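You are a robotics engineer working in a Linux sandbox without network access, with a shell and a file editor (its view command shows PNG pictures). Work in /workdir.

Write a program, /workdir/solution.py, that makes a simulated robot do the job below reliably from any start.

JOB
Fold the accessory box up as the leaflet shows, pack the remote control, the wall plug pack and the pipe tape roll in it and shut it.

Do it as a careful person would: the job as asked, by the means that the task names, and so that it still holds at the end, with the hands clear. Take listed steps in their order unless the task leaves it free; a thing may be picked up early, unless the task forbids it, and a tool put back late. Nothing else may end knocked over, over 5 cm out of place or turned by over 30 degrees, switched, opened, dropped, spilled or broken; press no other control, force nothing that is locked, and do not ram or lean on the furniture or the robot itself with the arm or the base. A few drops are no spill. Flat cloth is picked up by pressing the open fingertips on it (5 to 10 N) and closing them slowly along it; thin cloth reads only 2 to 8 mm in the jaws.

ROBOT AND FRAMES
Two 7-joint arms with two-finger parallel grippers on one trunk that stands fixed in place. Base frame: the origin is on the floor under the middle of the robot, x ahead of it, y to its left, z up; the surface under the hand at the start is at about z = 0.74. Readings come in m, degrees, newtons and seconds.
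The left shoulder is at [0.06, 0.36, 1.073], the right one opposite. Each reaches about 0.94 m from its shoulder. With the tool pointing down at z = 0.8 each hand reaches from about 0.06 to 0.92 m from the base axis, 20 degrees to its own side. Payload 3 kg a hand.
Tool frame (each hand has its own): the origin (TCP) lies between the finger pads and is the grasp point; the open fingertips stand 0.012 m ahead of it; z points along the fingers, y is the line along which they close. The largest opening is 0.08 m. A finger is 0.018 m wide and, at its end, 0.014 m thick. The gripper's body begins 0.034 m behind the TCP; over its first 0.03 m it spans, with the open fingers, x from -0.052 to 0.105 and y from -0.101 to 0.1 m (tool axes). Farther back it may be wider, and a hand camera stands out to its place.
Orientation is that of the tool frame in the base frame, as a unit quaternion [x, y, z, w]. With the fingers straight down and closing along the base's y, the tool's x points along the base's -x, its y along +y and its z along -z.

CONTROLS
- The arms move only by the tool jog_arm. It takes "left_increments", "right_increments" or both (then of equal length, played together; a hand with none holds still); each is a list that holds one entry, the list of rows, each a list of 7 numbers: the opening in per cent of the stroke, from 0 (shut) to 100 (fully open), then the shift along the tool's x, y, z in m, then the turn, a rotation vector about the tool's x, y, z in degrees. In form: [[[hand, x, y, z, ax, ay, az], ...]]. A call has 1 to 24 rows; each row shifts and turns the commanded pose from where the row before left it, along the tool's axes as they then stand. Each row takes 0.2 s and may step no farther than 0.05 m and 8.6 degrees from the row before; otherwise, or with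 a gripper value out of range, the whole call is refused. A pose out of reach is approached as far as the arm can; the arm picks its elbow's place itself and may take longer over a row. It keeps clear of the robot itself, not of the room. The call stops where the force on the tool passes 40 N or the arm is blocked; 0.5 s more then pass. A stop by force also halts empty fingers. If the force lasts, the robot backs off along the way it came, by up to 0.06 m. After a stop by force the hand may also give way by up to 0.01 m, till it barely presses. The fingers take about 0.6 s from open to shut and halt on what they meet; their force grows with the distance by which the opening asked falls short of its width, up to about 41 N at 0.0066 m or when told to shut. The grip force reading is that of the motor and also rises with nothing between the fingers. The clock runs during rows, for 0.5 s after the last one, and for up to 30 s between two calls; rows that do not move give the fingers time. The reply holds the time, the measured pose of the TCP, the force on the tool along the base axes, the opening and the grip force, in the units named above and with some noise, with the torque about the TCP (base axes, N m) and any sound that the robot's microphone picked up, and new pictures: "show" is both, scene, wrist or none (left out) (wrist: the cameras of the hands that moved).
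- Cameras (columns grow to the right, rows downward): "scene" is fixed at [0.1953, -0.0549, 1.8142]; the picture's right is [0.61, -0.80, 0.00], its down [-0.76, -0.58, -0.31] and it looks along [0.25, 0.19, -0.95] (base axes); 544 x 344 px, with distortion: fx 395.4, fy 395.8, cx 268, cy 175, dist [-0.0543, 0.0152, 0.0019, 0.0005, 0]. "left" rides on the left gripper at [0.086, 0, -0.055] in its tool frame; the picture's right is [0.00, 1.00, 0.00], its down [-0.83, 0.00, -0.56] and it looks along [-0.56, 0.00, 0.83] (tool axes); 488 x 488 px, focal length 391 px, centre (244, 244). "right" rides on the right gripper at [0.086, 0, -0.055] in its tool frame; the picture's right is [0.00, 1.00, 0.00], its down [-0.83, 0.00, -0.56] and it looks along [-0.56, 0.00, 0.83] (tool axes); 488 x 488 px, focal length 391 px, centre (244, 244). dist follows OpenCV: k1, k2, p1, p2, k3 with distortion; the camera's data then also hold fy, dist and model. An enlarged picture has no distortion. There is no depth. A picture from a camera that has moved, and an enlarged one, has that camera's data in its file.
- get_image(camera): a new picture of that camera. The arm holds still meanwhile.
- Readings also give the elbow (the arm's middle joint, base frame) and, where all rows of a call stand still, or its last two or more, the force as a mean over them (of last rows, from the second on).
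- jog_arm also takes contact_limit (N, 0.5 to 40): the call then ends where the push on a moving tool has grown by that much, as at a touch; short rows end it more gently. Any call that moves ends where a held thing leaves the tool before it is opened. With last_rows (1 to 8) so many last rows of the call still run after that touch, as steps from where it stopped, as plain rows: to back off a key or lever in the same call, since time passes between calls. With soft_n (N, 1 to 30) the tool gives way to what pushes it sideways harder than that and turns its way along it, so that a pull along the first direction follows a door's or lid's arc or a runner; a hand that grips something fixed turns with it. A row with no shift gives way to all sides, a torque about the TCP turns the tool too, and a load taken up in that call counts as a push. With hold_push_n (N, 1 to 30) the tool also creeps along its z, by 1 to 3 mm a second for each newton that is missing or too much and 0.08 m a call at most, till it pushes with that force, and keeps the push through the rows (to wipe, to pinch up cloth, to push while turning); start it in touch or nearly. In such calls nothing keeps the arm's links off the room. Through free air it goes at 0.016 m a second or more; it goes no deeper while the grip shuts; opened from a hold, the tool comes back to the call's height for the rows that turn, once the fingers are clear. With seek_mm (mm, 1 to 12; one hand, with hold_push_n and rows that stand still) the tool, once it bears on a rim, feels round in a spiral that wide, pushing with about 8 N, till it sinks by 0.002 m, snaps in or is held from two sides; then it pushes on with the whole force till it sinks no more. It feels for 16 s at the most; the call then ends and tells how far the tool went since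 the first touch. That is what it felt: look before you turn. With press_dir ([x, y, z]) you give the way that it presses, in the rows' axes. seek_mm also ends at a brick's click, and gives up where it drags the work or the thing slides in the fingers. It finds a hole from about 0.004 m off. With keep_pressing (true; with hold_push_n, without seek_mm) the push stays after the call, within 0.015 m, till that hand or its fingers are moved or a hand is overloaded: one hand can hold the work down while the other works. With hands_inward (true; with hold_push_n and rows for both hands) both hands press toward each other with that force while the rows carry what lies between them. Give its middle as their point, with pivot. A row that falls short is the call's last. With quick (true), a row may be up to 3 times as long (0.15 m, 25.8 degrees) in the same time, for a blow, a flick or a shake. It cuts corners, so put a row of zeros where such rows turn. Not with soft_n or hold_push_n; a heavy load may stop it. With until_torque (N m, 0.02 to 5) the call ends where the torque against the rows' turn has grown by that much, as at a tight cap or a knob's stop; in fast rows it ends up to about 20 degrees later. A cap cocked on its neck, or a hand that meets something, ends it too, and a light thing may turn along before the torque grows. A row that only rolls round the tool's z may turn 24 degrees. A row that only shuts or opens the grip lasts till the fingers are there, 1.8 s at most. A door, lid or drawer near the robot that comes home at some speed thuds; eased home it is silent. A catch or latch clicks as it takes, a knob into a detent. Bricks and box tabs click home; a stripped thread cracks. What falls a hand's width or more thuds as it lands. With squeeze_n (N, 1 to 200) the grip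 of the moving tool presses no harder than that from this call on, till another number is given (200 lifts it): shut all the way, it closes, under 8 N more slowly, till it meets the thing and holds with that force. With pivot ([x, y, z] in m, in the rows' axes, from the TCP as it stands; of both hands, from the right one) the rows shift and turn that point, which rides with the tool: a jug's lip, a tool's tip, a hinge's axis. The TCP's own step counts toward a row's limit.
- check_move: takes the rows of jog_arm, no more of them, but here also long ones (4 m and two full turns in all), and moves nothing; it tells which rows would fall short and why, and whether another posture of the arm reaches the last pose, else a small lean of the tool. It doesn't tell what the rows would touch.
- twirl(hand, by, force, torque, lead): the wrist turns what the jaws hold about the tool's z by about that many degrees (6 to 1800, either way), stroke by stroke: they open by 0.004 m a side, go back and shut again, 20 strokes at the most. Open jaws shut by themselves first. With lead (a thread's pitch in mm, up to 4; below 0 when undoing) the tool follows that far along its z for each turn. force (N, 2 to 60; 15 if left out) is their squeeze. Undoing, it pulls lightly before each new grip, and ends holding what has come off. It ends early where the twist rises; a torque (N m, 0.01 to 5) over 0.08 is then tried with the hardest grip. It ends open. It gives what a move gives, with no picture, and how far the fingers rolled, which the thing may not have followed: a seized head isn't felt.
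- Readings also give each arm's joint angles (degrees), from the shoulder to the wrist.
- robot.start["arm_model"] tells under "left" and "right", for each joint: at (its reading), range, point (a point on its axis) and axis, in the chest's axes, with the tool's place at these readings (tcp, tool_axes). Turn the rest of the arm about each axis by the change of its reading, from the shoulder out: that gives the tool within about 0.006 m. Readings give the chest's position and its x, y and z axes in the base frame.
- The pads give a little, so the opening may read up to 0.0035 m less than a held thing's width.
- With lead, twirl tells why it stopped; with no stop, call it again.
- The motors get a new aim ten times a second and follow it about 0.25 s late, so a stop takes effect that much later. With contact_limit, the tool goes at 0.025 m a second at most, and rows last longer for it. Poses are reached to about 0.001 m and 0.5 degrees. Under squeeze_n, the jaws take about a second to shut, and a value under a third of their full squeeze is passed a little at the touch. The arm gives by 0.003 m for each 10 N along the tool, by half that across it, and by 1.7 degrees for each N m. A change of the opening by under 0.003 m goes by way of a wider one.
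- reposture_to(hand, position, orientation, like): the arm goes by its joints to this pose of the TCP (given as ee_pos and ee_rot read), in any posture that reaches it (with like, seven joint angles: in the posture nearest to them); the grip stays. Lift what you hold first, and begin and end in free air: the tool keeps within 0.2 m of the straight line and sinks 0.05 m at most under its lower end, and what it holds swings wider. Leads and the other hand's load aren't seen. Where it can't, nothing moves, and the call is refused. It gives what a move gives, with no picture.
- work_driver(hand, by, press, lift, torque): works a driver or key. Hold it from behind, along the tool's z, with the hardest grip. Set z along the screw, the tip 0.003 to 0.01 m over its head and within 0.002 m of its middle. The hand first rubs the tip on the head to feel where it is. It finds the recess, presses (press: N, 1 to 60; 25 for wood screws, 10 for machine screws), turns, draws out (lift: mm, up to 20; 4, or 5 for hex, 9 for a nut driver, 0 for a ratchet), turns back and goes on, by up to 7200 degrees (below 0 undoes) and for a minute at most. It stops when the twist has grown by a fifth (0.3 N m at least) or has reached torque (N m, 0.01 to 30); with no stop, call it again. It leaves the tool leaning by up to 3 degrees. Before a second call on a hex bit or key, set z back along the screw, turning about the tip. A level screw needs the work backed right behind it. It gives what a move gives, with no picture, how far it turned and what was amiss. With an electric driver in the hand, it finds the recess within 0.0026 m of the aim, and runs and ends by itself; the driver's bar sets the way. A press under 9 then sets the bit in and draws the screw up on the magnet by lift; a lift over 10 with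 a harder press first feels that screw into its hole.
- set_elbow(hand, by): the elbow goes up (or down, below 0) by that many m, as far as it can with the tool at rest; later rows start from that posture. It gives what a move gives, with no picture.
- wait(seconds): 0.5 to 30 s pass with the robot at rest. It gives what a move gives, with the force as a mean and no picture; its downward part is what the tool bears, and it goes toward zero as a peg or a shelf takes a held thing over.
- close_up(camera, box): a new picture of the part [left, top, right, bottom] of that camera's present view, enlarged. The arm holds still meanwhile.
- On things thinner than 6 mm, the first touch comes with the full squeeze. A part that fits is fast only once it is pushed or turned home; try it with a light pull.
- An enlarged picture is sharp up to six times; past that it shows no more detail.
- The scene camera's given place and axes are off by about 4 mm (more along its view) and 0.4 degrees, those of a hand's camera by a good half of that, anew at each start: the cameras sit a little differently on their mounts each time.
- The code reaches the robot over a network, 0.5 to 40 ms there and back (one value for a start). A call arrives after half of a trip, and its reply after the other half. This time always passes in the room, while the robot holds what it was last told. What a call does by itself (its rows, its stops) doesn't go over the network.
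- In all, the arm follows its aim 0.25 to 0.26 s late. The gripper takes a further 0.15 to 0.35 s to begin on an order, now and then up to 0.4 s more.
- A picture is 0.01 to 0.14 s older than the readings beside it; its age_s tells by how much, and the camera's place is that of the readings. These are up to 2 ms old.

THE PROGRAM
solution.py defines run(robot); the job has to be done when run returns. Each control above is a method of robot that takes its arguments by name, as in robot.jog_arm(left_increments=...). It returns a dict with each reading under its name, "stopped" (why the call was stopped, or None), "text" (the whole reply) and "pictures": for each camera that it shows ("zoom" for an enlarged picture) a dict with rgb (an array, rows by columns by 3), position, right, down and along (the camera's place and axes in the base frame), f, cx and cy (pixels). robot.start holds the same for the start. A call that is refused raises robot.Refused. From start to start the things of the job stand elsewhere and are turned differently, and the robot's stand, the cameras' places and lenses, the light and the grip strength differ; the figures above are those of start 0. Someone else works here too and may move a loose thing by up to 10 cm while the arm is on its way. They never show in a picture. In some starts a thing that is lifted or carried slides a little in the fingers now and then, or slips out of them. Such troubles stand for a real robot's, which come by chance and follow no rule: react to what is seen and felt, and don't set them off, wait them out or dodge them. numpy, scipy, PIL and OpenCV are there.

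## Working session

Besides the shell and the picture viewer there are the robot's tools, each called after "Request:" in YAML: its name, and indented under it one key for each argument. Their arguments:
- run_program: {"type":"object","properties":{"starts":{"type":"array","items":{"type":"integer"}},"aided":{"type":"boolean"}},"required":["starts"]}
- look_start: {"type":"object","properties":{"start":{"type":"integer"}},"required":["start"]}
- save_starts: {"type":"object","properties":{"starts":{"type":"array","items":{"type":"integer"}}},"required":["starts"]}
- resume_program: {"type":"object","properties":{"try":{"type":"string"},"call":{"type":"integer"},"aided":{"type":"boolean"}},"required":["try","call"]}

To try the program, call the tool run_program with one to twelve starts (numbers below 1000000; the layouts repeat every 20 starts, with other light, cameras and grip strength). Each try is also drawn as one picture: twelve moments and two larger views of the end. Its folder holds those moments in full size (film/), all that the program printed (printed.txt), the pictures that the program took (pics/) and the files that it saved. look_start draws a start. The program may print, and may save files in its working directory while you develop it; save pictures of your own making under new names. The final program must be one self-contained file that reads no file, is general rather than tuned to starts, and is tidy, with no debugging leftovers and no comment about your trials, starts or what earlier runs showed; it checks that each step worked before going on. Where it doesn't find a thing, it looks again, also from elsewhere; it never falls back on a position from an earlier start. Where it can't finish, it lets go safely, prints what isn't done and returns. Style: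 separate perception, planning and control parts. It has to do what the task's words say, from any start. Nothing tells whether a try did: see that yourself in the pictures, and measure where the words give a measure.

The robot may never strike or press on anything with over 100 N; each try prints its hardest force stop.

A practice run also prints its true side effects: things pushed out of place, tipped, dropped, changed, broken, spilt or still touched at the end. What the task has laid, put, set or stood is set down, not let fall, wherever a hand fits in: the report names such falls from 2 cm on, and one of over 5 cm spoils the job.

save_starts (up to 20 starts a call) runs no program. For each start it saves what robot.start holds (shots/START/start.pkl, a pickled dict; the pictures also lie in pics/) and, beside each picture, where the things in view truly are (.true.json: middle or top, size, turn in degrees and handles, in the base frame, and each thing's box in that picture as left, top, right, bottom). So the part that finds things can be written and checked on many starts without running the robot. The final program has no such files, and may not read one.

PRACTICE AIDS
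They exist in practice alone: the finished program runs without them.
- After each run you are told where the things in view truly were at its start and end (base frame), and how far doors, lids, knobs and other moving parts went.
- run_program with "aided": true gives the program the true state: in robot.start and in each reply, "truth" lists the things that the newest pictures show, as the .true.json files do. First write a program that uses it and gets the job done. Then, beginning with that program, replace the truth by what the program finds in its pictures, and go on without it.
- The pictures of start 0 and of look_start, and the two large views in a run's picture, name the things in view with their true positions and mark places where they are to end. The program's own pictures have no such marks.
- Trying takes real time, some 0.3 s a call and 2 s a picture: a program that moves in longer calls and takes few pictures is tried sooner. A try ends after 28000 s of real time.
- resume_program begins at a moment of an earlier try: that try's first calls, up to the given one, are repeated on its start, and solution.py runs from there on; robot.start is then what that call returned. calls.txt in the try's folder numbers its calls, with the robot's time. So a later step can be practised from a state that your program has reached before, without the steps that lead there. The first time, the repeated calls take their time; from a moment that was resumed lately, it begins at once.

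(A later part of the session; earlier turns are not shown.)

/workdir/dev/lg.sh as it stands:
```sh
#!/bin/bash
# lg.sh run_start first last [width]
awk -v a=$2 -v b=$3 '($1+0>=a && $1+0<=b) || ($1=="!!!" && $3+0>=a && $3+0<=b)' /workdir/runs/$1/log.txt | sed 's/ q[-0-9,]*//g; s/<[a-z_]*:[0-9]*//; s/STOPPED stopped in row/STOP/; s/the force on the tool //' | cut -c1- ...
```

```bash
cd /workdir; dev/lg.sh 044_start42 172 214 250
```

```text
172 379.8 release:3 box[0,0,3]y1t2 | r [-60.6,-67.9,29.8] F[0,0,0] o35.8
173 381.3 release:5 box[0,0,3]y0t2 | r [-101.2,-172.4,130.6] F[1,0,0] o35.8
174 383.3 raise_side_flap:5  | r [-46.9,-270.2,130.5] F[0,0,0] o35.8
175 385.4 raise_side_flap:6 box[16,-1,43]y0t42 fw=87 | l [-13.3,70.8,103.2] F[-1,1,2] o2.8 | r [-44.7,-257.8,30.1] F[1,0,0] o0.0
176 386.3 raise_side_flap:7  | r [-46.4,-231.7,28.2] F[-1,0,1] o0.0
177 390.0 set_down:1 box[3,1,4]y2t1 fw=88 riw=5 row=11 | l [-60.9,70.6,29.4] F[1,0,2] o2.9
178 391.5 raise_side_flap:9 box[4,1,3]y2t1 row=12 | l [-59.9,70.5,27.4] F[1,0,4] o3.0
179 393.1 raise_side_flap:9 box[4,1,2]y2 | l [-59.9,70.2,27.2] F[0,2,10] o3.0
180 398.2 raise_side_flap:19 box[4,0,1]y1 riw=6 row=75 | l [-59.8,69.9,27.0] F[1,1,10] o2.7 | r [0.2,-136.9,99.5] F[0,-2,0] o0.0
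181 399.5 roll_inner_wall:3 riw=5 row=77 | l [-59.9,69.9,27.0] F[-1,2,11] o2.7 | r [0.1,-163.6,96.6] F[0,-1,0] o55.8
182 401.6 roll_inner_wall:4 box[3,-1,1]y1 fw=89 rbe=92 riw=12 row=90 | l [-60.0,70.0,27.0] F[-2,3,13] o2.7 | r [-0.3,-96.1,76.0] F[0,-1,1] o55.8
183 403.1 roll_inner_wall:5 rbe=91 riw=14 | l [-60.0,70.0,27.0] F[0,2,11] o2.7 | r [0.4,-83.7,50.2] F[0,-2,2] o56.0
184 404.7 roll_inner_wall:6 box[3,0,1]y1 | r [0.3,-83.6,49.7] F[-2,0,2] o56.0
185 406.6 roll_inner_wall:8 box[2,-1,1]y0 bw=86 rbe=90 rfe=92 riw=54 | l [-60.5,70.3,27.1] F[0,-1,4] o2.7 | r [-0.3,-90.7,28.3] F[0,1,3] o29.3
186 408.0 roll_inner_wall:9 rbe=89 rfe=90 riw=64 row=89 | r [-0.7,-95.0,27.3] F[0,1,0] o22.4
187 409.9 squeeze_side_wall:3 box[2,-2,2]y0 riw=77 | l [-60.0,68.9,26.9] F[2,-6,2] o2.7 | r [0.1,-97.5,28.8] F[-2,7,1] o19.0
188 411.5 squeeze_side_wall:6 box[3,-2,2]y0 rbe=90 riw=89 | l [-59.7,69.4,26.9] F[2,-5,3] o2.7 | r [0.6,-98.2,30.2] F[-2,4,1] o16.1
189 413.0 squeeze_side_wall:6 box[2,-2,2]y0 riw=98 | l [-60.2,69.8,27.2] F[1,-2,3] o2.7 | r [-0.4,-99.1,31.0] F[0,2,0] o13.9
190 414.5 squeeze_side_wall:6 riw=101 | l [-60.2,69.8,27.2] F[1,-3,3] o2.7 | r [-0.3,-99.4,31.1] F[-1,3,0] o12.7
!!! FAIL 190 ['press_tabs_home', 'squeeze_side_wall'] the right inner wall is not between the jaws
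191 415.9 withdraw:12 box[2,0,2]y0 riw=110 row=90 | l [-60.8,71.6,27.0] F[0,2,5] o2.7 | r [-0.7,-99.6,31.1] F[1,-2,-2] o9.2
192 417.4 withdraw:14 box[1,-1,2]y0 rbe=89 rfe=89 riw=91 row=88 | l [-60.5,70.5,27.0] F[0,0,3] o2.7 | r [-0.8,-99.0,32.0] F[0,0,-1] o29.4
193 422.8 withdraw:15 box[2,-3,9]y0t4 rbe=90 rfe=90 riw=59 row=51 | l [-60.1,71.0,28.6] F[0,0,7] o2.6 | r [-22.9,-154.7,100.1] F[-1,0,0] o29.2
194 428.1 withdraw:15 box[2,-3,8]y0t4 | l [-60.2,71.0,28.4] F[-1,1,6] o2.6 | r [-46.6,-270.4,130.1] F[1,0,0] o29.2
195 429.0 set_down:1 box[1,-3,9]y0t4 | l [-60.9,70.3,29.2] F[0,0,1] o2.6
196 431.1 go_to_lookout:3 box[1,-3,8]y0t4 | l [-60.8,70.5,28.7] F[0,0,0] o2.6 | r [9.6,-228.5,320.0] F[1,-1,0] o29.2
197 432.6 go_to_lookout:5  | r [9.7,-228.7,319.8] F[0,0,0] o80.1
198 433.5 look_again:4 
198 SEEN fit 0.77 bw 85/86 l 10/9 t 0/0 row 64/51 riw -4/59 err [1.0, 0.6] 0.0
199 437.2 raise_side_flap:5 box[1,1,8]y0t4 rwt=54 | r [-47.0,-270.5,130.1] F[0,0,0] o80.1
200 439.5 raise_side_flap:6 box[17,1,46]y0t42 fw=88 | l [-16.3,73.3,103.3] F[-1,0,3] o2.6 | r [-49.5,-254.2,30.3] F[0,-1,-1] o0.0
201 440.4 raise_side_flap:7 box[17,1,46]y0t41 | r [-48.0,-230.7,28.1] F[0,0,0] o0.0
202 443.2 set_down:1 box[0,3,9]y0t4 riw=58 | l [-61.7,75.2,30.6] F[0,0,2] o2.6
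203 444.7 raise_side_flap:9 box[1,3,8]y0t4 fw=89 | l [-61.0,75.2,28.8] F[-1,0,2] o2.6
204 446.2 raise_side_flap:9 box[1,3,7]y0t3 | l [-61.0,74.9,28.4] F[0,0,9] o2.6
205 451.3 raise_side_flap:19 box[1,3,6]y0t2 | l [-61.0,75.0,28.1] F[0,0,8] o2.6 | r [0.5,-137.8,99.6] F[0,-1,1] o0.0
206 452.6 roll_inner_wall:3  | l [-61.0,75.0,28.0] F[0,0,8] o2.6 | r [0.0,-164.6,96.5] F[0,0,0] o55.4
207 454.8 roll_inner_wall:4 box[1,4,3]y0t1 | l [-61.2,74.7,27.2] F[0,-2,6] o2.6 | r [-1.0,-96.1,73.9] F[0,0,0] o55.7
208 456.3 roll_inner_wall:5 box[2,7,1]y1 rbe=92 riw=-29 rwt=136 | l [-60.7,76.5,26.7] F[0,2,6] o2.6 | r [1.5,-89.0,62.4] F[-8,-15,35] o56.6
209 457.6 roll_inner_wall:6 riw=-31 rwt=137 | l [-60.8,76.6,26.7] F[1,3,4] o2.6 | r [1.6,-89.0,62.2] F[-7,-15,34] o56.7
210 458.9 roll_inner_wall:6 box[2,8,1]y1 rwt=138 | l [-61.1,77.5,26.8] F[0,2,2] o2.7 | r [2.0,-88.6,61.9] F[-5,-13,33] o56.4
211 459.8 roll_inner_wall:8 box[2,8,2]y1 rbe=91 riw=6 row=42 rwt=110 | l [-60.2,78.2,27.2] F[0,1,1] o2.6 | r [2.9,-88.9,61.7] F[0,0,0] o69.5 STOP 2 (right hand): passed its limit at 44 N (the reading
!!! FAIL 211 ['fold_side_wall', 'roll_inner_wall'] stopped in row 2 (right hand): passed its limit at 44 N (the readings are from
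212 460.9 withdraw:12 box[2,10,1]y1 rbe=99 riw=0 row=46 rwt=114 | l [-60.9,79.1,26.8] F[-1,4,3] o2.6 | r [2.8,-89.2,63.4] F[0,-3,5] o33.1
213 462.4 withdraw:14 box[2,8,2]y1 rbe=92 riw=11 row=39 rwt=107 | l [-60.4,78.2,26.8] F[0,2,1] o2.6 | r [2.4,-88.4,62.6] F[0,-1,2] o53.0
214 467.8 withdraw:15 box[2,7,2]y1 rbe=91 riw=7 row=43 rwt=78 | l [-60.6,77.0,27.4] F[0,0,1] o2.6 | r [-18.3,-152.3,99.6] F[0,-1,0] o53.0
```

```bash
cd /workdir; for s in 41 42 43 45 47 50 53 58 59; do grep -B1 -A1 "renew_hold:2" runs/044_start$s/log.txt | sed 's/ q[-0-9,]*//g; s/<[a-z_]*:[0-9]*//' | cut -c1-120; echo; done; for s in 41 43 45 47 50 53 58 59 42; do echo -n "$s: "; grep "squeeze_side_wall" runs/044_start$s/log.txt | grep -v FAIL | sed -E 's/^ *([0-9]+) .*( o(([89]|[12][0-9])\.[0-9]) ).*/\1:\3/' | cut -c1-12 | tr '\n' ' '; echo; done
```

```text
 71 168.6 set_down:1 box[0,-1,2]y0 fw=89 | r [-61.8,-70.6,30.5] F[0,0,4] o2.6
 72 170.2 renew_hold:2 box[13,-1,3]y0t1 bw=68 fw=68 l=7 | r [-61.7,-70.6,29.8] F[-1,0,1] o9.8
 73 176.7 renew_hold:3 box[2,-1,2]y0t1 fw=87 | r [-61.2,-70.8,30.0] F[1,0,1] o3.0

 86 189.9 set_down:1 box[0,-2,2]y0 fw=89 | r [-62.1,-70.9,30.0] F[-1,0,1] o2.9
 87 191.2 renew_hold:2 box[18,-6,3]y-3t2 bw=68 fw=64 | r [-62.5,-71.0,29.2] F[0,0,1] o10.9
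 88 194.0 renew_hold:3 box[0,-3,3]y0t1 fw=88 | r [-61.7,-71.3,30.1] F[0,0,1] o2.7

 72 171.4 set_down:1 box[0,2,1]y0 fw=89 | l [-61.6,70.6,30.3] F[0,0,0] o2.7
 73 172.9 renew_hold:2 box[17,6,3]y2t2 bw=66 fw=65 | l [-61.9,71.0,30.0] F[0,0,1] o10.7
 74 179.4 renew_hold:3 box[3,3,3]y1t1 bw=67 fw=84 | l [-61.6,71.1,30.3] F[0,0,1] o4.0

 85 194.0 set_down:1 box[0,-1,2]y0 fw=89 | r [-62.0,-70.3,30.5] F[0,-1,2] o2.9
 86 195.5 renew_hold:2 box[12,0,3]y1t1 bw=68 fw=67 | r [-61.8,-70.4,29.9] F[0,0,1] o10.6
 87 202.0 renew_hold:3 box[4,-1,2]y-1t1 fw=84 | r [-61.8,-70.2,29.7] F[1,0,1] o4.3

 98 212.2 set_down:1 box[1,0,2]y0 fw=89 | r [-61.4,-70.4,30.4] F[0,0,2] o2.8
 99 213.7 renew_hold:2 box[18,-3,3]y-2t2 fw=65 | r [-61.7,-70.6,29.9] F[0,0,1] o10.6
100 220.3 renew_hold:3 box[5,-1,2]y-1t1 fw=82 | r [-61.6,-70.9,30.1] F[0,0,1] o4.4

 71 170.4 set_down:1 box[0,-1,2]y0 fw=89 | r [-61.3,-70.8,30.3] F[0,0,1] o2.9
 72 172.1 renew_hold:2 box[19,-5,3]y-3t2 bw=68 fw=64 | r [-61.4,-71.0,30.1] F[0,0,1] o11.1
 73 178.6 renew_hold:3 box[4,-2,2]y-1t1 bw=67 fw=85 | r [-61.2,-70.7,30.3] F[0,0,1] o3.8

 83 186.5 set_down:1 box[0,1,1]y0 fw=89 | l [-62.3,70.3,30.5] F[-1,0,4] o2.5
 84 188.3 renew_hold:2 box[17,4,3]y2t2 bw=68 fw=65 | l [-62.4,70.2,29.8] F[0,0,1] o10.7
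 85 194.8 renew_hold:3 box[4,2,2]y1t1 fw=84 | l [-62.5,69.9,29.5] F[0,0,1] o4.2

100 209.4 set_down:1 box[0,-1,1]y0 fw=89 | l [-61.7,70.2,31.1] F[0,2,6] o2.8
101 211.0 renew_hold:2 box[18,3,3]y3t1 bw=68 fw=65 | l [-61.7,70.3,29.2] F[0,0,2] o10.6
102 217.5 renew_hold:3 box[4,0,2]y1 fw=84 | l [-61.4,70.4,30.0] F[0,0,1] o3.8

 69 176.6 set_down:1 box[2,0,1]y0t1 fw=88 | l [-60.5,70.5,29.9] F[0,0,2] o3.0
 70 177.9 renew_hold:2 box[17,3,3]y2t2 fw=64 | l [-61.4,70.3,29.3] F[0,0,1] o10.6
 71 180.8 renew_hold:3 box[1,0,2]y0t1 fw=88 | l [-60.3,70.1,29.1] F[0,0,1] o2.8

41: 139:9.0 168:9.3 
43: 141:9.2 170:9.3 
45: 152:9.0 182:8.8 
47: 168:9.0 197:9.4 
50: 137:9.2 170:9.1 
53: 152:9.0 182:9.1 
58: 168:9.0 197:9.3 
59: 138:12.8 139:9.1 169:17.5 170:15.5 171:9.3 
42: 156:9.1 187:19.0 188:16.1 189:13.9 190:12.7 
```

```bash
cd /workdir; ls runs/044_start55 runs/044_start55/film | head -60; sed -n 72,76p runs/044_start55/calls.txt | cut -c1-300
```

```text
runs/044_start55:
calls.txt
film
film.png
log.txt
look_004.pkl
look_007.pkl
look_011.pkl
look_015.pkl
look_046.pkl
look_049.pkl
look_084.pkl
look_087.pkl
look_090.pkl
look_097.pkl
look_100.pkl
look_103.pkl
look_110.pkl
look_113.pkl
look_116.pkl
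look_123.pkl
look_126.pkl
look_129.pkl
look_136.pkl
look_139.pkl
look_142.pkl
pics
printed.txt
solution.py

runs/044_start55/film:
00_0s.png
01_42s.png
02_60s.png
03_83s.png
04_112s.png
05_131s.png
06_157s.png
07_195s.png
08_229s.png
09_261s.png
10_296s.png
11_333s.png
72 174.6 s jog_arm
73 176.1 s jog_arm
74 183.3 s jog_arm
75 184.3 s jog_arm
76 186.5 s jog_arm
```

```bash
cd /workdir; for d in runs/04[234]_start*/; do n=$(grep -c "squeeze_side_wall:6" $d/log.txt); if [ $n -gt 0 ]; then echo $d; grep -B2 -A1 "squeeze_side_wall:6" $d/log.txt | sed 's/ q[-0-9,]*//g; s/<[a-z_]*:[0-9]*//' | cut -c1-200; fi; done | head -70
```

```text
runs/042_start31/
205 474.9 roll_inner_wall:8 box[1,0,2]y0 rfe=90 riw=64 row=89 | l [-61.0,69.5,28.8] F[0,-2,3] o2.8 | r [-0.2,-94.3,27.1] F[0,3,0] o22.0
206 477.3 squeeze_side_wall:3 box[2,-1,1]y0 bw=83 rbe=89 riw=92 rwt=78 | l [-60.7,68.8,28.9] F[1,-5,2] o2.8 | r [0.3,-97.7,28.6] F[-3,4,7] o15.6
207 478.9 squeeze_side_wall:6 box[2,0,1]y0 rbe=90 riw=100 rwt=73 rw=1 | l [-60.7,69.2,28.9] F[1,-4,2] o2.8 | r [0.3,-98.4,28.9] F[-2,3,3] o13.3
208 480.9 squeeze_side_wall:6 box[2,1,2]y0 low=1 riw=109 row=90 rwt=71 | l [-61.0,70.3,28.7] F[1,-1,3] o2.9 | r [0.4,-99.5,29.6] F[-1,1,-1] o9.2
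209 482.0 press_tabs_home:7 box[1,0,2]y0 | r [0.4,-99.6,30.1] F[0,0,-2] o9.4
runs/042_start36/
207 463.6 roll_inner_wall:8 box[2,0,1]y0 lbe=89 lfe=90 liw=64 | l [1.0,94.7,28.5] F[-1,-3,0] o22.4 | r [-60.3,-69.9,28.4] F[1,2,5] o2.6
208 465.5 squeeze_side_wall:3 box[1,2,1]y0 lbe=90 liw=96 low=90 lwt=74 | l [-0.2,98.6,30.0] F[-2,-3,7] o14.4 | r [-60.2,-68.4,28.5] F[2,5,4] o2.6
209 467.0 squeeze_side_wall:6 liw=101 lwt=72 | l [-0.3,99.5,30.1] F[-2,-3,6] o13.3 | r [-60.2,-68.5,28.5] F[1,5,4] o2.6
210 469.1 squeeze_side_wall:6 box[1,0,1]y0 liw=109 | l [-0.0,100.1,30.3] F[0,0,3] o9.3 | r [-60.7,-69.5,28.4] F[0,2,5] o2.6
211 470.2 press_tabs_home:7 liw=105 lwt=75 | l [-0.1,100.1,29.9] F[0,0,3] o9.4 | r [-60.7,-69.5,28.4] F[0,1,5] o2.6
runs/043_start32/
161 396.4 roll_inner_wall:8 box[1,0,1]y0 lfe=90 liw=63 low=89 lwt=98 | l [0.7,94.1,27.5] F[0,-2,0] o22.7 | r [-61.2,-70.6,29.6] F[1,3,4] o2.7
162 398.4 squeeze_side_wall:3 box[1,1,1]y0 bw=85 lbe=89 liw=74 lwt=90 | l [0.1,97.0,27.7] F[-2,-7,4] o19.5 | r [-61.2,-69.2,29.3] F[2,7,3] o2.7
163 399.9 squeeze_side_wall:6 box[1,1,2]y0 bw=84 liw=81 lwt=85 | l [-0.1,97.7,28.6] F[-1,-6,1] o18.1 | r [-61.2,-69.4,29.4] F[1,6,4] o2.7
164 401.4 squeeze_side_wall:6 liw=88 lwt=80 | l [-0.0,98.4,30.0] F[-1,-5,0] o16.3 | r [-61.3,-69.5,29.5] F[1,5,5] o2.7
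165 403.6 squeeze_side_wall:6 box[1,0,2]y0 fw=88 lbe=90 liw=106 low=90 lwt=74 row=1 | l [-0.1,100.0,30.5] F[-1,-2,-1] o9.1 | r [-61.2,-71.2,29.4] F[1,3,5] o2.7
166 404.8 press_tabs_home:7 fw=89 lw=1 | l [0.4,99.9,31.1] F[0,-1,-1] o9.4 | r [-61.1,-71.0,29.4] F[0,1,5] o2.7
--
192 452.6 roll_inner_wall:8 box[1,1,1]y-1 rfe=90 riw=68 row=89 | l [-61.1,70.3,29.9] F[0,-4,2] o2.6 | r [-0.8,-94.0,27.2] F[-2,4,0] o22.2
193 454.5 squeeze_side_wall:3 box[1,0,1]y0 rbe=89 riw=85 | l [-60.8,68.8,30.1] F[1,-8,1] o2.6 | r [-0.4,-96.9,28.0] F[-2,8,4] o17.4
194 456.0 squeeze_side_wall:6 box[1,0,2]y-1 riw=90 | l [-60.9,69.0,30.1] F[1,-7,2] o2.6 | r [-0.6,-97.5,28.8] F[-1,7,1] o16.3
195 458.1 squeeze_side_wall:6 box[1,1,1]y0 rbe=90 riw=109 row=90 | l [-60.8,70.1,30.0] F[1,-5,2] o2.6 | r [0.2,-99.2,29.8] F[-1,4,0] o9.2
196 459.2 press_tabs_home:7 riw=108 | l [-60.8,70.2,30.0] F[1,-4,2] o2.6
runs/043_start34/
198 478.0 roll_inner_wall:8 box[0,0,1]y0 liw=64 | l [1.5,94.2,27.4] F[-1,-4,0] o22.5 | r [-61.7,-70.2,31.1] F[0,2,4] o3.0
199 480.0 squeeze_side_wall:3 box[0,1,1]y1 bw=84 lbe=89 liw=86 lwt=82 | l [1.6,97.9,28.5] F[-2,-6,5] o17.1 | r [-61.5,-69.3,31.1] F[1,7,1] o3.0
200 481.5 squeeze_side_wall:6 box[0,1,2]y1 liw=92 lwt=78 lw=1 | l [1.0,98.1,29.2] F[-1,-4,2] o16.1 | r [-61.6,-69.8,31.1] F[1,5,2] o3.0
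201 483.6 squeeze_side_wall:6 box[0,0,2]y1 bw=83 lbe=90 liw=110 low=90 lwt=70 | l [0.9,99.8,30.3] F[0,-3,0] o9.1 | r [-62.1,-70.5,30.9] F[0,3,3] o3.0
202 484.7 press_tabs_home:7 box[0,0,1]y1
--
229 534.5 roll_inner_wall:8 box[2,1,2]y0 bw=86 rbe=90 riw=75 | r [0.2,-94.2,27.4] F[-1,2,2] o20.0
230 536.4 squeeze_side_wall:3 box[2,0,1]y0 riw=105 row=90 | l [-60.5,69.4,30.7] F[1,-3,2] o2.7 | r [0.2,-98.5,28.7] F[-3,3,7] o11.6
231 538.0 squeeze_side_wall:6 box[1,1,1]y0 riw=109 | l [-60.8,69.9,30.6] F[0,-2,3] o2.6 | r [-0.6,-99.4,28.4] F[0,1,3] o9.2
232 539.1 press_tabs_home:7 riw=105 | l [-60.5,70.5,30.5] F[0,-2,3] o2.6 | r [-0.7,-99.4,27.9] F[0,1,2] o9.5
runs/043_start37/
164 365.7 roll_inner_wall:8 box[0,1,2]y0 lfe=90 liw=63 low=89 | l [0.1,94.8,27.6] F[-1,-2,1] o22.7 | r [-61.5,-69.7,29.8] F[0,2,2] o2.7
165 367.6 squeeze_side_wall:3 box[1,2,2]y0 bw=84 lbe=89 liw=79 lwt=86 lw=1 | l [0.2,97.9,28.3] F[-2,-7,3] o18.2 | r [-61.1,-68.4,29.7] F[1,7,-2] o2.7
166 369.1 squeeze_side_wall:6 liw=82 lwt=84 | l [0.4,98.3,29.3] F[-2,-6,2] o17.6 | r [-61.1,-68.5,29.9] F[1,6,-1] o2.7
167 370.6 squeeze_side_wall:6 box[1,2,3]y0t1 liw=87 lwt=81 row=1 | l [0.4,98.5,31.1] F[-1,-6,0] o16.7 | r [-61.1,-68.6,30.1] F[1,6,1] o2.7
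168 372.9 squeeze_side_wall:6 box[1,1,2]y0 bw=83 fw=88 liw=110 low=90 lwt=71 | l [0.6,100.4,31.7] F[-1,-4,0] o9.2 | r [-61.7,-70.4,29.9] F[1,5,1] o3.2
169 374.0 press_tabs_home:7 box[1,0,2]y0 lbe=90 liw=107 lwt=73 | l [0.9,100.2,31.3] F[0,-1,-1] o9.5 | r [-61.6,-70.5,30.3] F[0,1,1] o2.9
--
197 425.0 roll_inner_wall:8 box[1,2,1]y0 rbe=89 rfe=90 riw=68 | l [-60.9,70.1,28.9] F[1,-5,2] o2.6 | r [-0.6,-93.8,27.3] F[-2,4,1] o22.4
198 426.9 squeeze_side_wall:3 box[1,1,1]y0 riw=92 | l [-61.1,69.2,29.1] F[2,-8,1] o2.6 | r [-0.6,-97.0,28.5] F[-2,6,6] o15.6
199 428.4 squeeze_side_wall:6 box[1,1,1]y-1 rbe=90 riw=101 | l [-61.2,69.4,29.1] F[2,-7,1] o2.6 | r [-0.7,-98.2,29.1] F[-2,6,3] o13.0
200 430.4 squeeze_side_wall:6 box[1,1,2]y-1 fw=87 riw=109 row=90 | l [-61.2,70.6,29.3] F[1,-4,2] o2.8 | r [-0.6,-99.7,29.8] F[-1,4,0] o9.2
201 431.6 press_tabs_home:7 fw=88 riw=108 | l [-61.2,70.7,29.2] F[1,-3,2] o2.8
runs/044_start42/
186 408.0 roll_inner_wall:9 rbe=89 rfe=90 riw=64 row=89 | r [-0.7,-95.0,27.3] F[0,1,0] o22.4
187 409.9 squeeze_side_wall:3 box[2,-2,2]y0 riw=77 | l [-60.0,68.9,26.9] F[2,-6,2] o2.7 | r [0.1,-97.5,28.8] F[-2,7,1] o19.0
188 411.5 squeeze_side_wall:6 box[3,-2,2]y0 rbe=90 riw=89 | l [-59.7,69.4,26.9] F[2,-5,3] o2.7 | r [0.6,-98.2,30.2] F[-2,4,1] o16.1
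189 413.0 squeeze_side_wall:6 box[2,-2,2]y0 riw=98 | l [-60.2,69.8,27.2] F[1,-2,3] o2.7 | r [-0.4,-99.1,31.0] F[0,2,0] o13.9
190 414.5 squeeze_side_wall:6 riw=101 | l [-60.2,69.8,27.2] F[1,-3,3] o2.7 | r [-0.3,-99.4,31.1] F[-1,3,0] o12.7
!!! FAIL 190 ['press_tabs_home', 'squeeze_side_wall'] the right inner wall is not between the jaws
runs/044_start59/
137 338.3 roll_inner_wall:9 box[1,1,0]y0 bw=85 rfe=90 riw=72 rwt=92 | l [-60.9,70.4,25.7] F[1,-2,4] o3.0 | r [0.1,-94.5,26.5] F[-1,2,0] o22.4
138 340.5 squeeze_side_wall:3 box[1,0,0]y0 bw=83 riw=102 row=90 rwt=71 | l [-60.6,69.1,25.8] F[2,-5,4] o3.0 | r [-0.0,-98.7,28.5] F[-2,2,5] o12.8
139 342.0 squeeze_side_wall:6 box[1,1,1]y0 riw=110 rwt=70 | l [-60.8,70.4,25.7] F[1,-2,5] o3.0 | r [0.1,-99.5,28.9] F[-1,0,0] o9.1
140 343.1 press_tabs_home:7 box[1,1,0]y0 | l [-60.8,70.5,25.7] F[1,-1,5] o3.0
--
168 396.1 roll_inner_wall:9 box[0,0,1]y1 lfe=90 liw=68 low=89 | l [-1.0,94.3,26.7] F[0,-4,0] o22.3 | r [-61.3,-71.1,27.0] F[0,3,1] o2.7
169 398.0 squeeze_side_wall:3 box[0,1,1]y1 lbe=89 liw=84 | l [-1.1,97.2,27.6] F[-1,-7,5] o17.5 | r [-61.4,-70.0,26.1] F[1,7,-2] o2.7
170 399.5 squeeze_side_wall:6 liw=93 | l [-0.7,98.1,28.5] F[-1,-6,2] o15.5 | r [-61.3,-70.0,26.4] F[1,7,-1] o2.7
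171 401.6 squeeze_side_wall:6 box[0,0,1]y1 lbe=90 liw=104 low=90 | l [-0.8,99.9,30.0] F[0,-4,-1] o9.3 | r [-61.3,-71.1,27.1] F[0,4,1] o2.7
172 402.7 press_tabs_home:7  | l [-0.5,99.9,29.5] F[-1,-3,-1] o9.3
```

```bash
cd /workdir; dev/lg.sh 044_start42 160 173 230; echo; dev/lg.sh 044_start41 143 172 200
```

```text
160 360.4 press_tabs_home:18 box[0,1,2]y1 | l [-1.5,100.9,21.8] F[1,-3,-2] o9.5 | r [-61.1,-68.5,27.2] F[0,3,3] o2.7
161 361.9 fold_side_wall:8 box[1,-1,1]y0 lwt=80 | l [-1.6,100.8,22.9] F[0,-1,0] o25.5 | r [-60.6,-70.0,26.9] F[0,1,3] o2.6
162 363.2 fold_side_wall:9 box[1,-2,2]y0 | l [1.1,168.4,141.4] F[0,0,0] o25.5
163 364.0 fold_side_wall:10 box[1,0,3]y0t1 | l [1.3,168.4,141.0] F[0,0,0] o25.5 | r [-60.2,-68.5,29.4] F[0,0,0] o2.6
164 367.0 go_to_lookout:3 box[2,0,3]y0t1 fw=88 | l [10.1,230.6,319.9] F[0,0,1] o25.5
165 368.3 go_to_lookout:5  | l [10.1,230.8,319.8] F[0,0,0] o79.6
166 369.2 fold_side_wall:11 
166 SEEN fit 0.99 low 93/90 bw 82/84 l 10/9 err [2.0, 0.4] 0.0
167 372.0 grip_upright_wall:1  | l [-94.5,169.6,149.8] F[-1,0,0] o79.6
168 373.4 grip_upright_wall:2  | l [-62.6,73.1,84.6] F[0,0,0] o36.4 | r [-59.5,-68.0,30.2] F[-1,1,1] o2.6
169 374.5 grip_upright_wall:2 
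170 375.8 lower_over_wall:4  | l [-62.8,71.2,30.0] F[0,0,0] o36.4
171 378.3 grip_upright_wall:4 box[1,1,3]y1t1 | l [-62.1,71.4,30.0] F[1,0,0] o2.8 | r [-60.5,-68.0,29.8] F[-1,0,1] o2.6
172 379.8 release:3 box[0,0,3]y1t2 | r [-60.6,-67.9,29.8] F[0,0,0] o35.8
173 381.3 release:5 box[0,0,3]y0t2 | r [-101.2,-172.4,130.6] F[1,0,0] o35.8

143 339.3 fold_side_wall:8 box[1,-1,2]y0 | l [0.1,99.8,23.2] F[0,0,0] o26.6
144 340.6 fold_side_wall:9  | l [-0.3,169.1,140.2] F[0,-1,0] o26.6
145 341.4 fold_side_wall:10 box[0,-1,3]y0t1 | l [0.0,169.0,139.9] F[1,1,-1] o26.6 | r [-61.2,-70.9,29.5] F[0,-1,0] o2.6
146 344.4 go_to_lookout:3  | l [9.6,230.4,320.0] F[1,0,0] o26.6
147 345.6 go_to_lookout:5  | l [9.7,230.3,320.0] F[0,0,0] o79.6
148 346.5 fold_side_wall:11 
148 SEEN fit 0.98 low 93/90 bw 82/84 l 9/8 err [0.0, 0.8] 0.0
149 348.7 grip_upright_wall:1 box[0,1,3]y0t1 fw=88 | l [-95.2,170.1,149.7] F[-1,1,0] o79.6
150 350.5 grip_upright_wall:2 box[1,1,3]y0t1 | l [-61.0,70.1,84.4] F[0,0,0] o36.5
151 351.9 lower_over_wall:4  | l [-61.1,70.4,29.2] F[0,0,1] o36.5
152 354.0 grip_upright_wall:4  | l [-61.2,70.3,29.4] F[0,0,0] o2.7
153 355.5 release:3  | r [-61.1,-69.3,29.0] F[0,0,0] o35.6
154 357.1 release:5  | r [-99.5,-169.3,129.7] F[0,0,0] o35.6
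155 359.0 raise_side_flap:5  | r [-47.1,-270.5,129.5] F[1,0,-1] o35.6
156 361.2 raise_side_flap:6 box[15,1,42]y0t42 | l [-14.5,70.2,102.6] F[0,1,2] o2.7 | r [-46.8,-255.3,30.7] F[0,0,0] o0.2
157 362.1 raise_side_flap:7 box[15,1,42]y0t41 | l [-14.7,70.1,102.2] F[0,-1,4] o2.7 | r [-47.6,-230.8,28.4] F[0,0,0] o0.2
158 365.8 set_down:1 box[3,3,3]y1t1 riw=5 row=11 rwt=6 | l [-60.7,70.7,30.4] F[2,-1,0] o2.7 | r [-47.7,-231.2,28.2] F[-1,-1,-1] o0.2
159 367.4 raise_side_flap:9 box[4,3,2]y2 fw=89 row=12 | l [-60.3,70.3,27.5] F[1,1,3] o2.6
160 368.9 raise_side_flap:9 box[4,2,2]y1 | l [-60.0,70.2,27.3] F[-2,2,10] o2.5
161 374.0 raise_side_flap:19 box[3,2,1]y1 riw=6 row=74 | l [-59.8,70.0,27.2] F[0,1,8] o2.5 | r [0.3,-137.1,99.9] F[0,-1,0] o0.2
162 375.4 roll_inner_wall:3 box[3,1,2]y1 riw=5 row=76 rwt=5 | l [-60.0,70.0,27.1] F[-1,1,10] o2.5 | r [-0.2,-164.2,96.5] F[0,0,0] o56.3
163 377.5 roll_inner_wall:4 rbe=92 riw=11 row=90 rwt=55 | l [-59.9,70.1,27.2] F[-1,0,11] o2.5 | r [0.2,-94.6,76.1] F[0,-1,1] o56.2
164 379.0 roll_inner_wall:5 box[3,1,1]y1 rbe=91 riw=14 rwt=88 | l [-59.9,70.0,27.1] F[-1,2,9] o2.5 | r [0.7,-82.5,49.8] F[1,-2,3] o56.3
165 380.6 roll_inner_wall:6 box[2,2,1]y1 riw=13 rwt=89 | l [-60.3,70.1,27.1] F[1,-2,5] o2.5 | r [0.2,-82.7,49.4] F[0,0,2] o56.6
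166 382.5 roll_inner_wall:8 bw=86 rbe=90 rfe=90 riw=56 row=89 rwt=97 | l [-60.4,70.8,27.1] F[0,-1,5] o2.5 | r [0.9,-91.1,27.7] F[0,2,2] o30.9
167 383.9 roll_inner_wall:9 box[1,1,1]y0 riw=64 rwt=98 | l [-60.4,70.0,27.1] F[0,-2,4] o2.5 | r [-0.6,-94.0,26.9] F[-1,4,2] o22.3
168 386.4 squeeze_side_wall:3 box[2,1,1]y0 riw=109 row=90 rwt=71 | l [-60.1,70.2,27.1] F[1,-3,5] o2.5 | r [0.5,-99.2,28.6] F[-2,2,8] o9.3
169 388.0 press_tabs_home:7  | l [-60.2,70.4,27.1] F[0,-1,5] o2.5 | r [0.0,-99.1,28.6] F[0,0,0] o9.4
170 390.5 press_tabs_home:8 riw=99 rwt=82 | l [-60.3,70.4,27.1] F[0,-2,5] o2.5 | r [0.8,-99.4,22.0] F[-1,0,8] o9.5 HEARD: click, click
171 391.4 press_tabs_home:18 box[1,1,2]y-1 | l [-60.5,70.5,27.1] F[0,0,6] o2.5 | r [-0.4,-99.5,22.6] F[1,1,-1] o9.5
172 392.9 fold_side_wall:8 box[1,2,2]y0 riw=98 rwt=81 | l [-60.4,70.8,27.1] F[0,-1,5] o2.5 | r [0.0,-100.4,22.4] F[0,1,-1] o26.5
```

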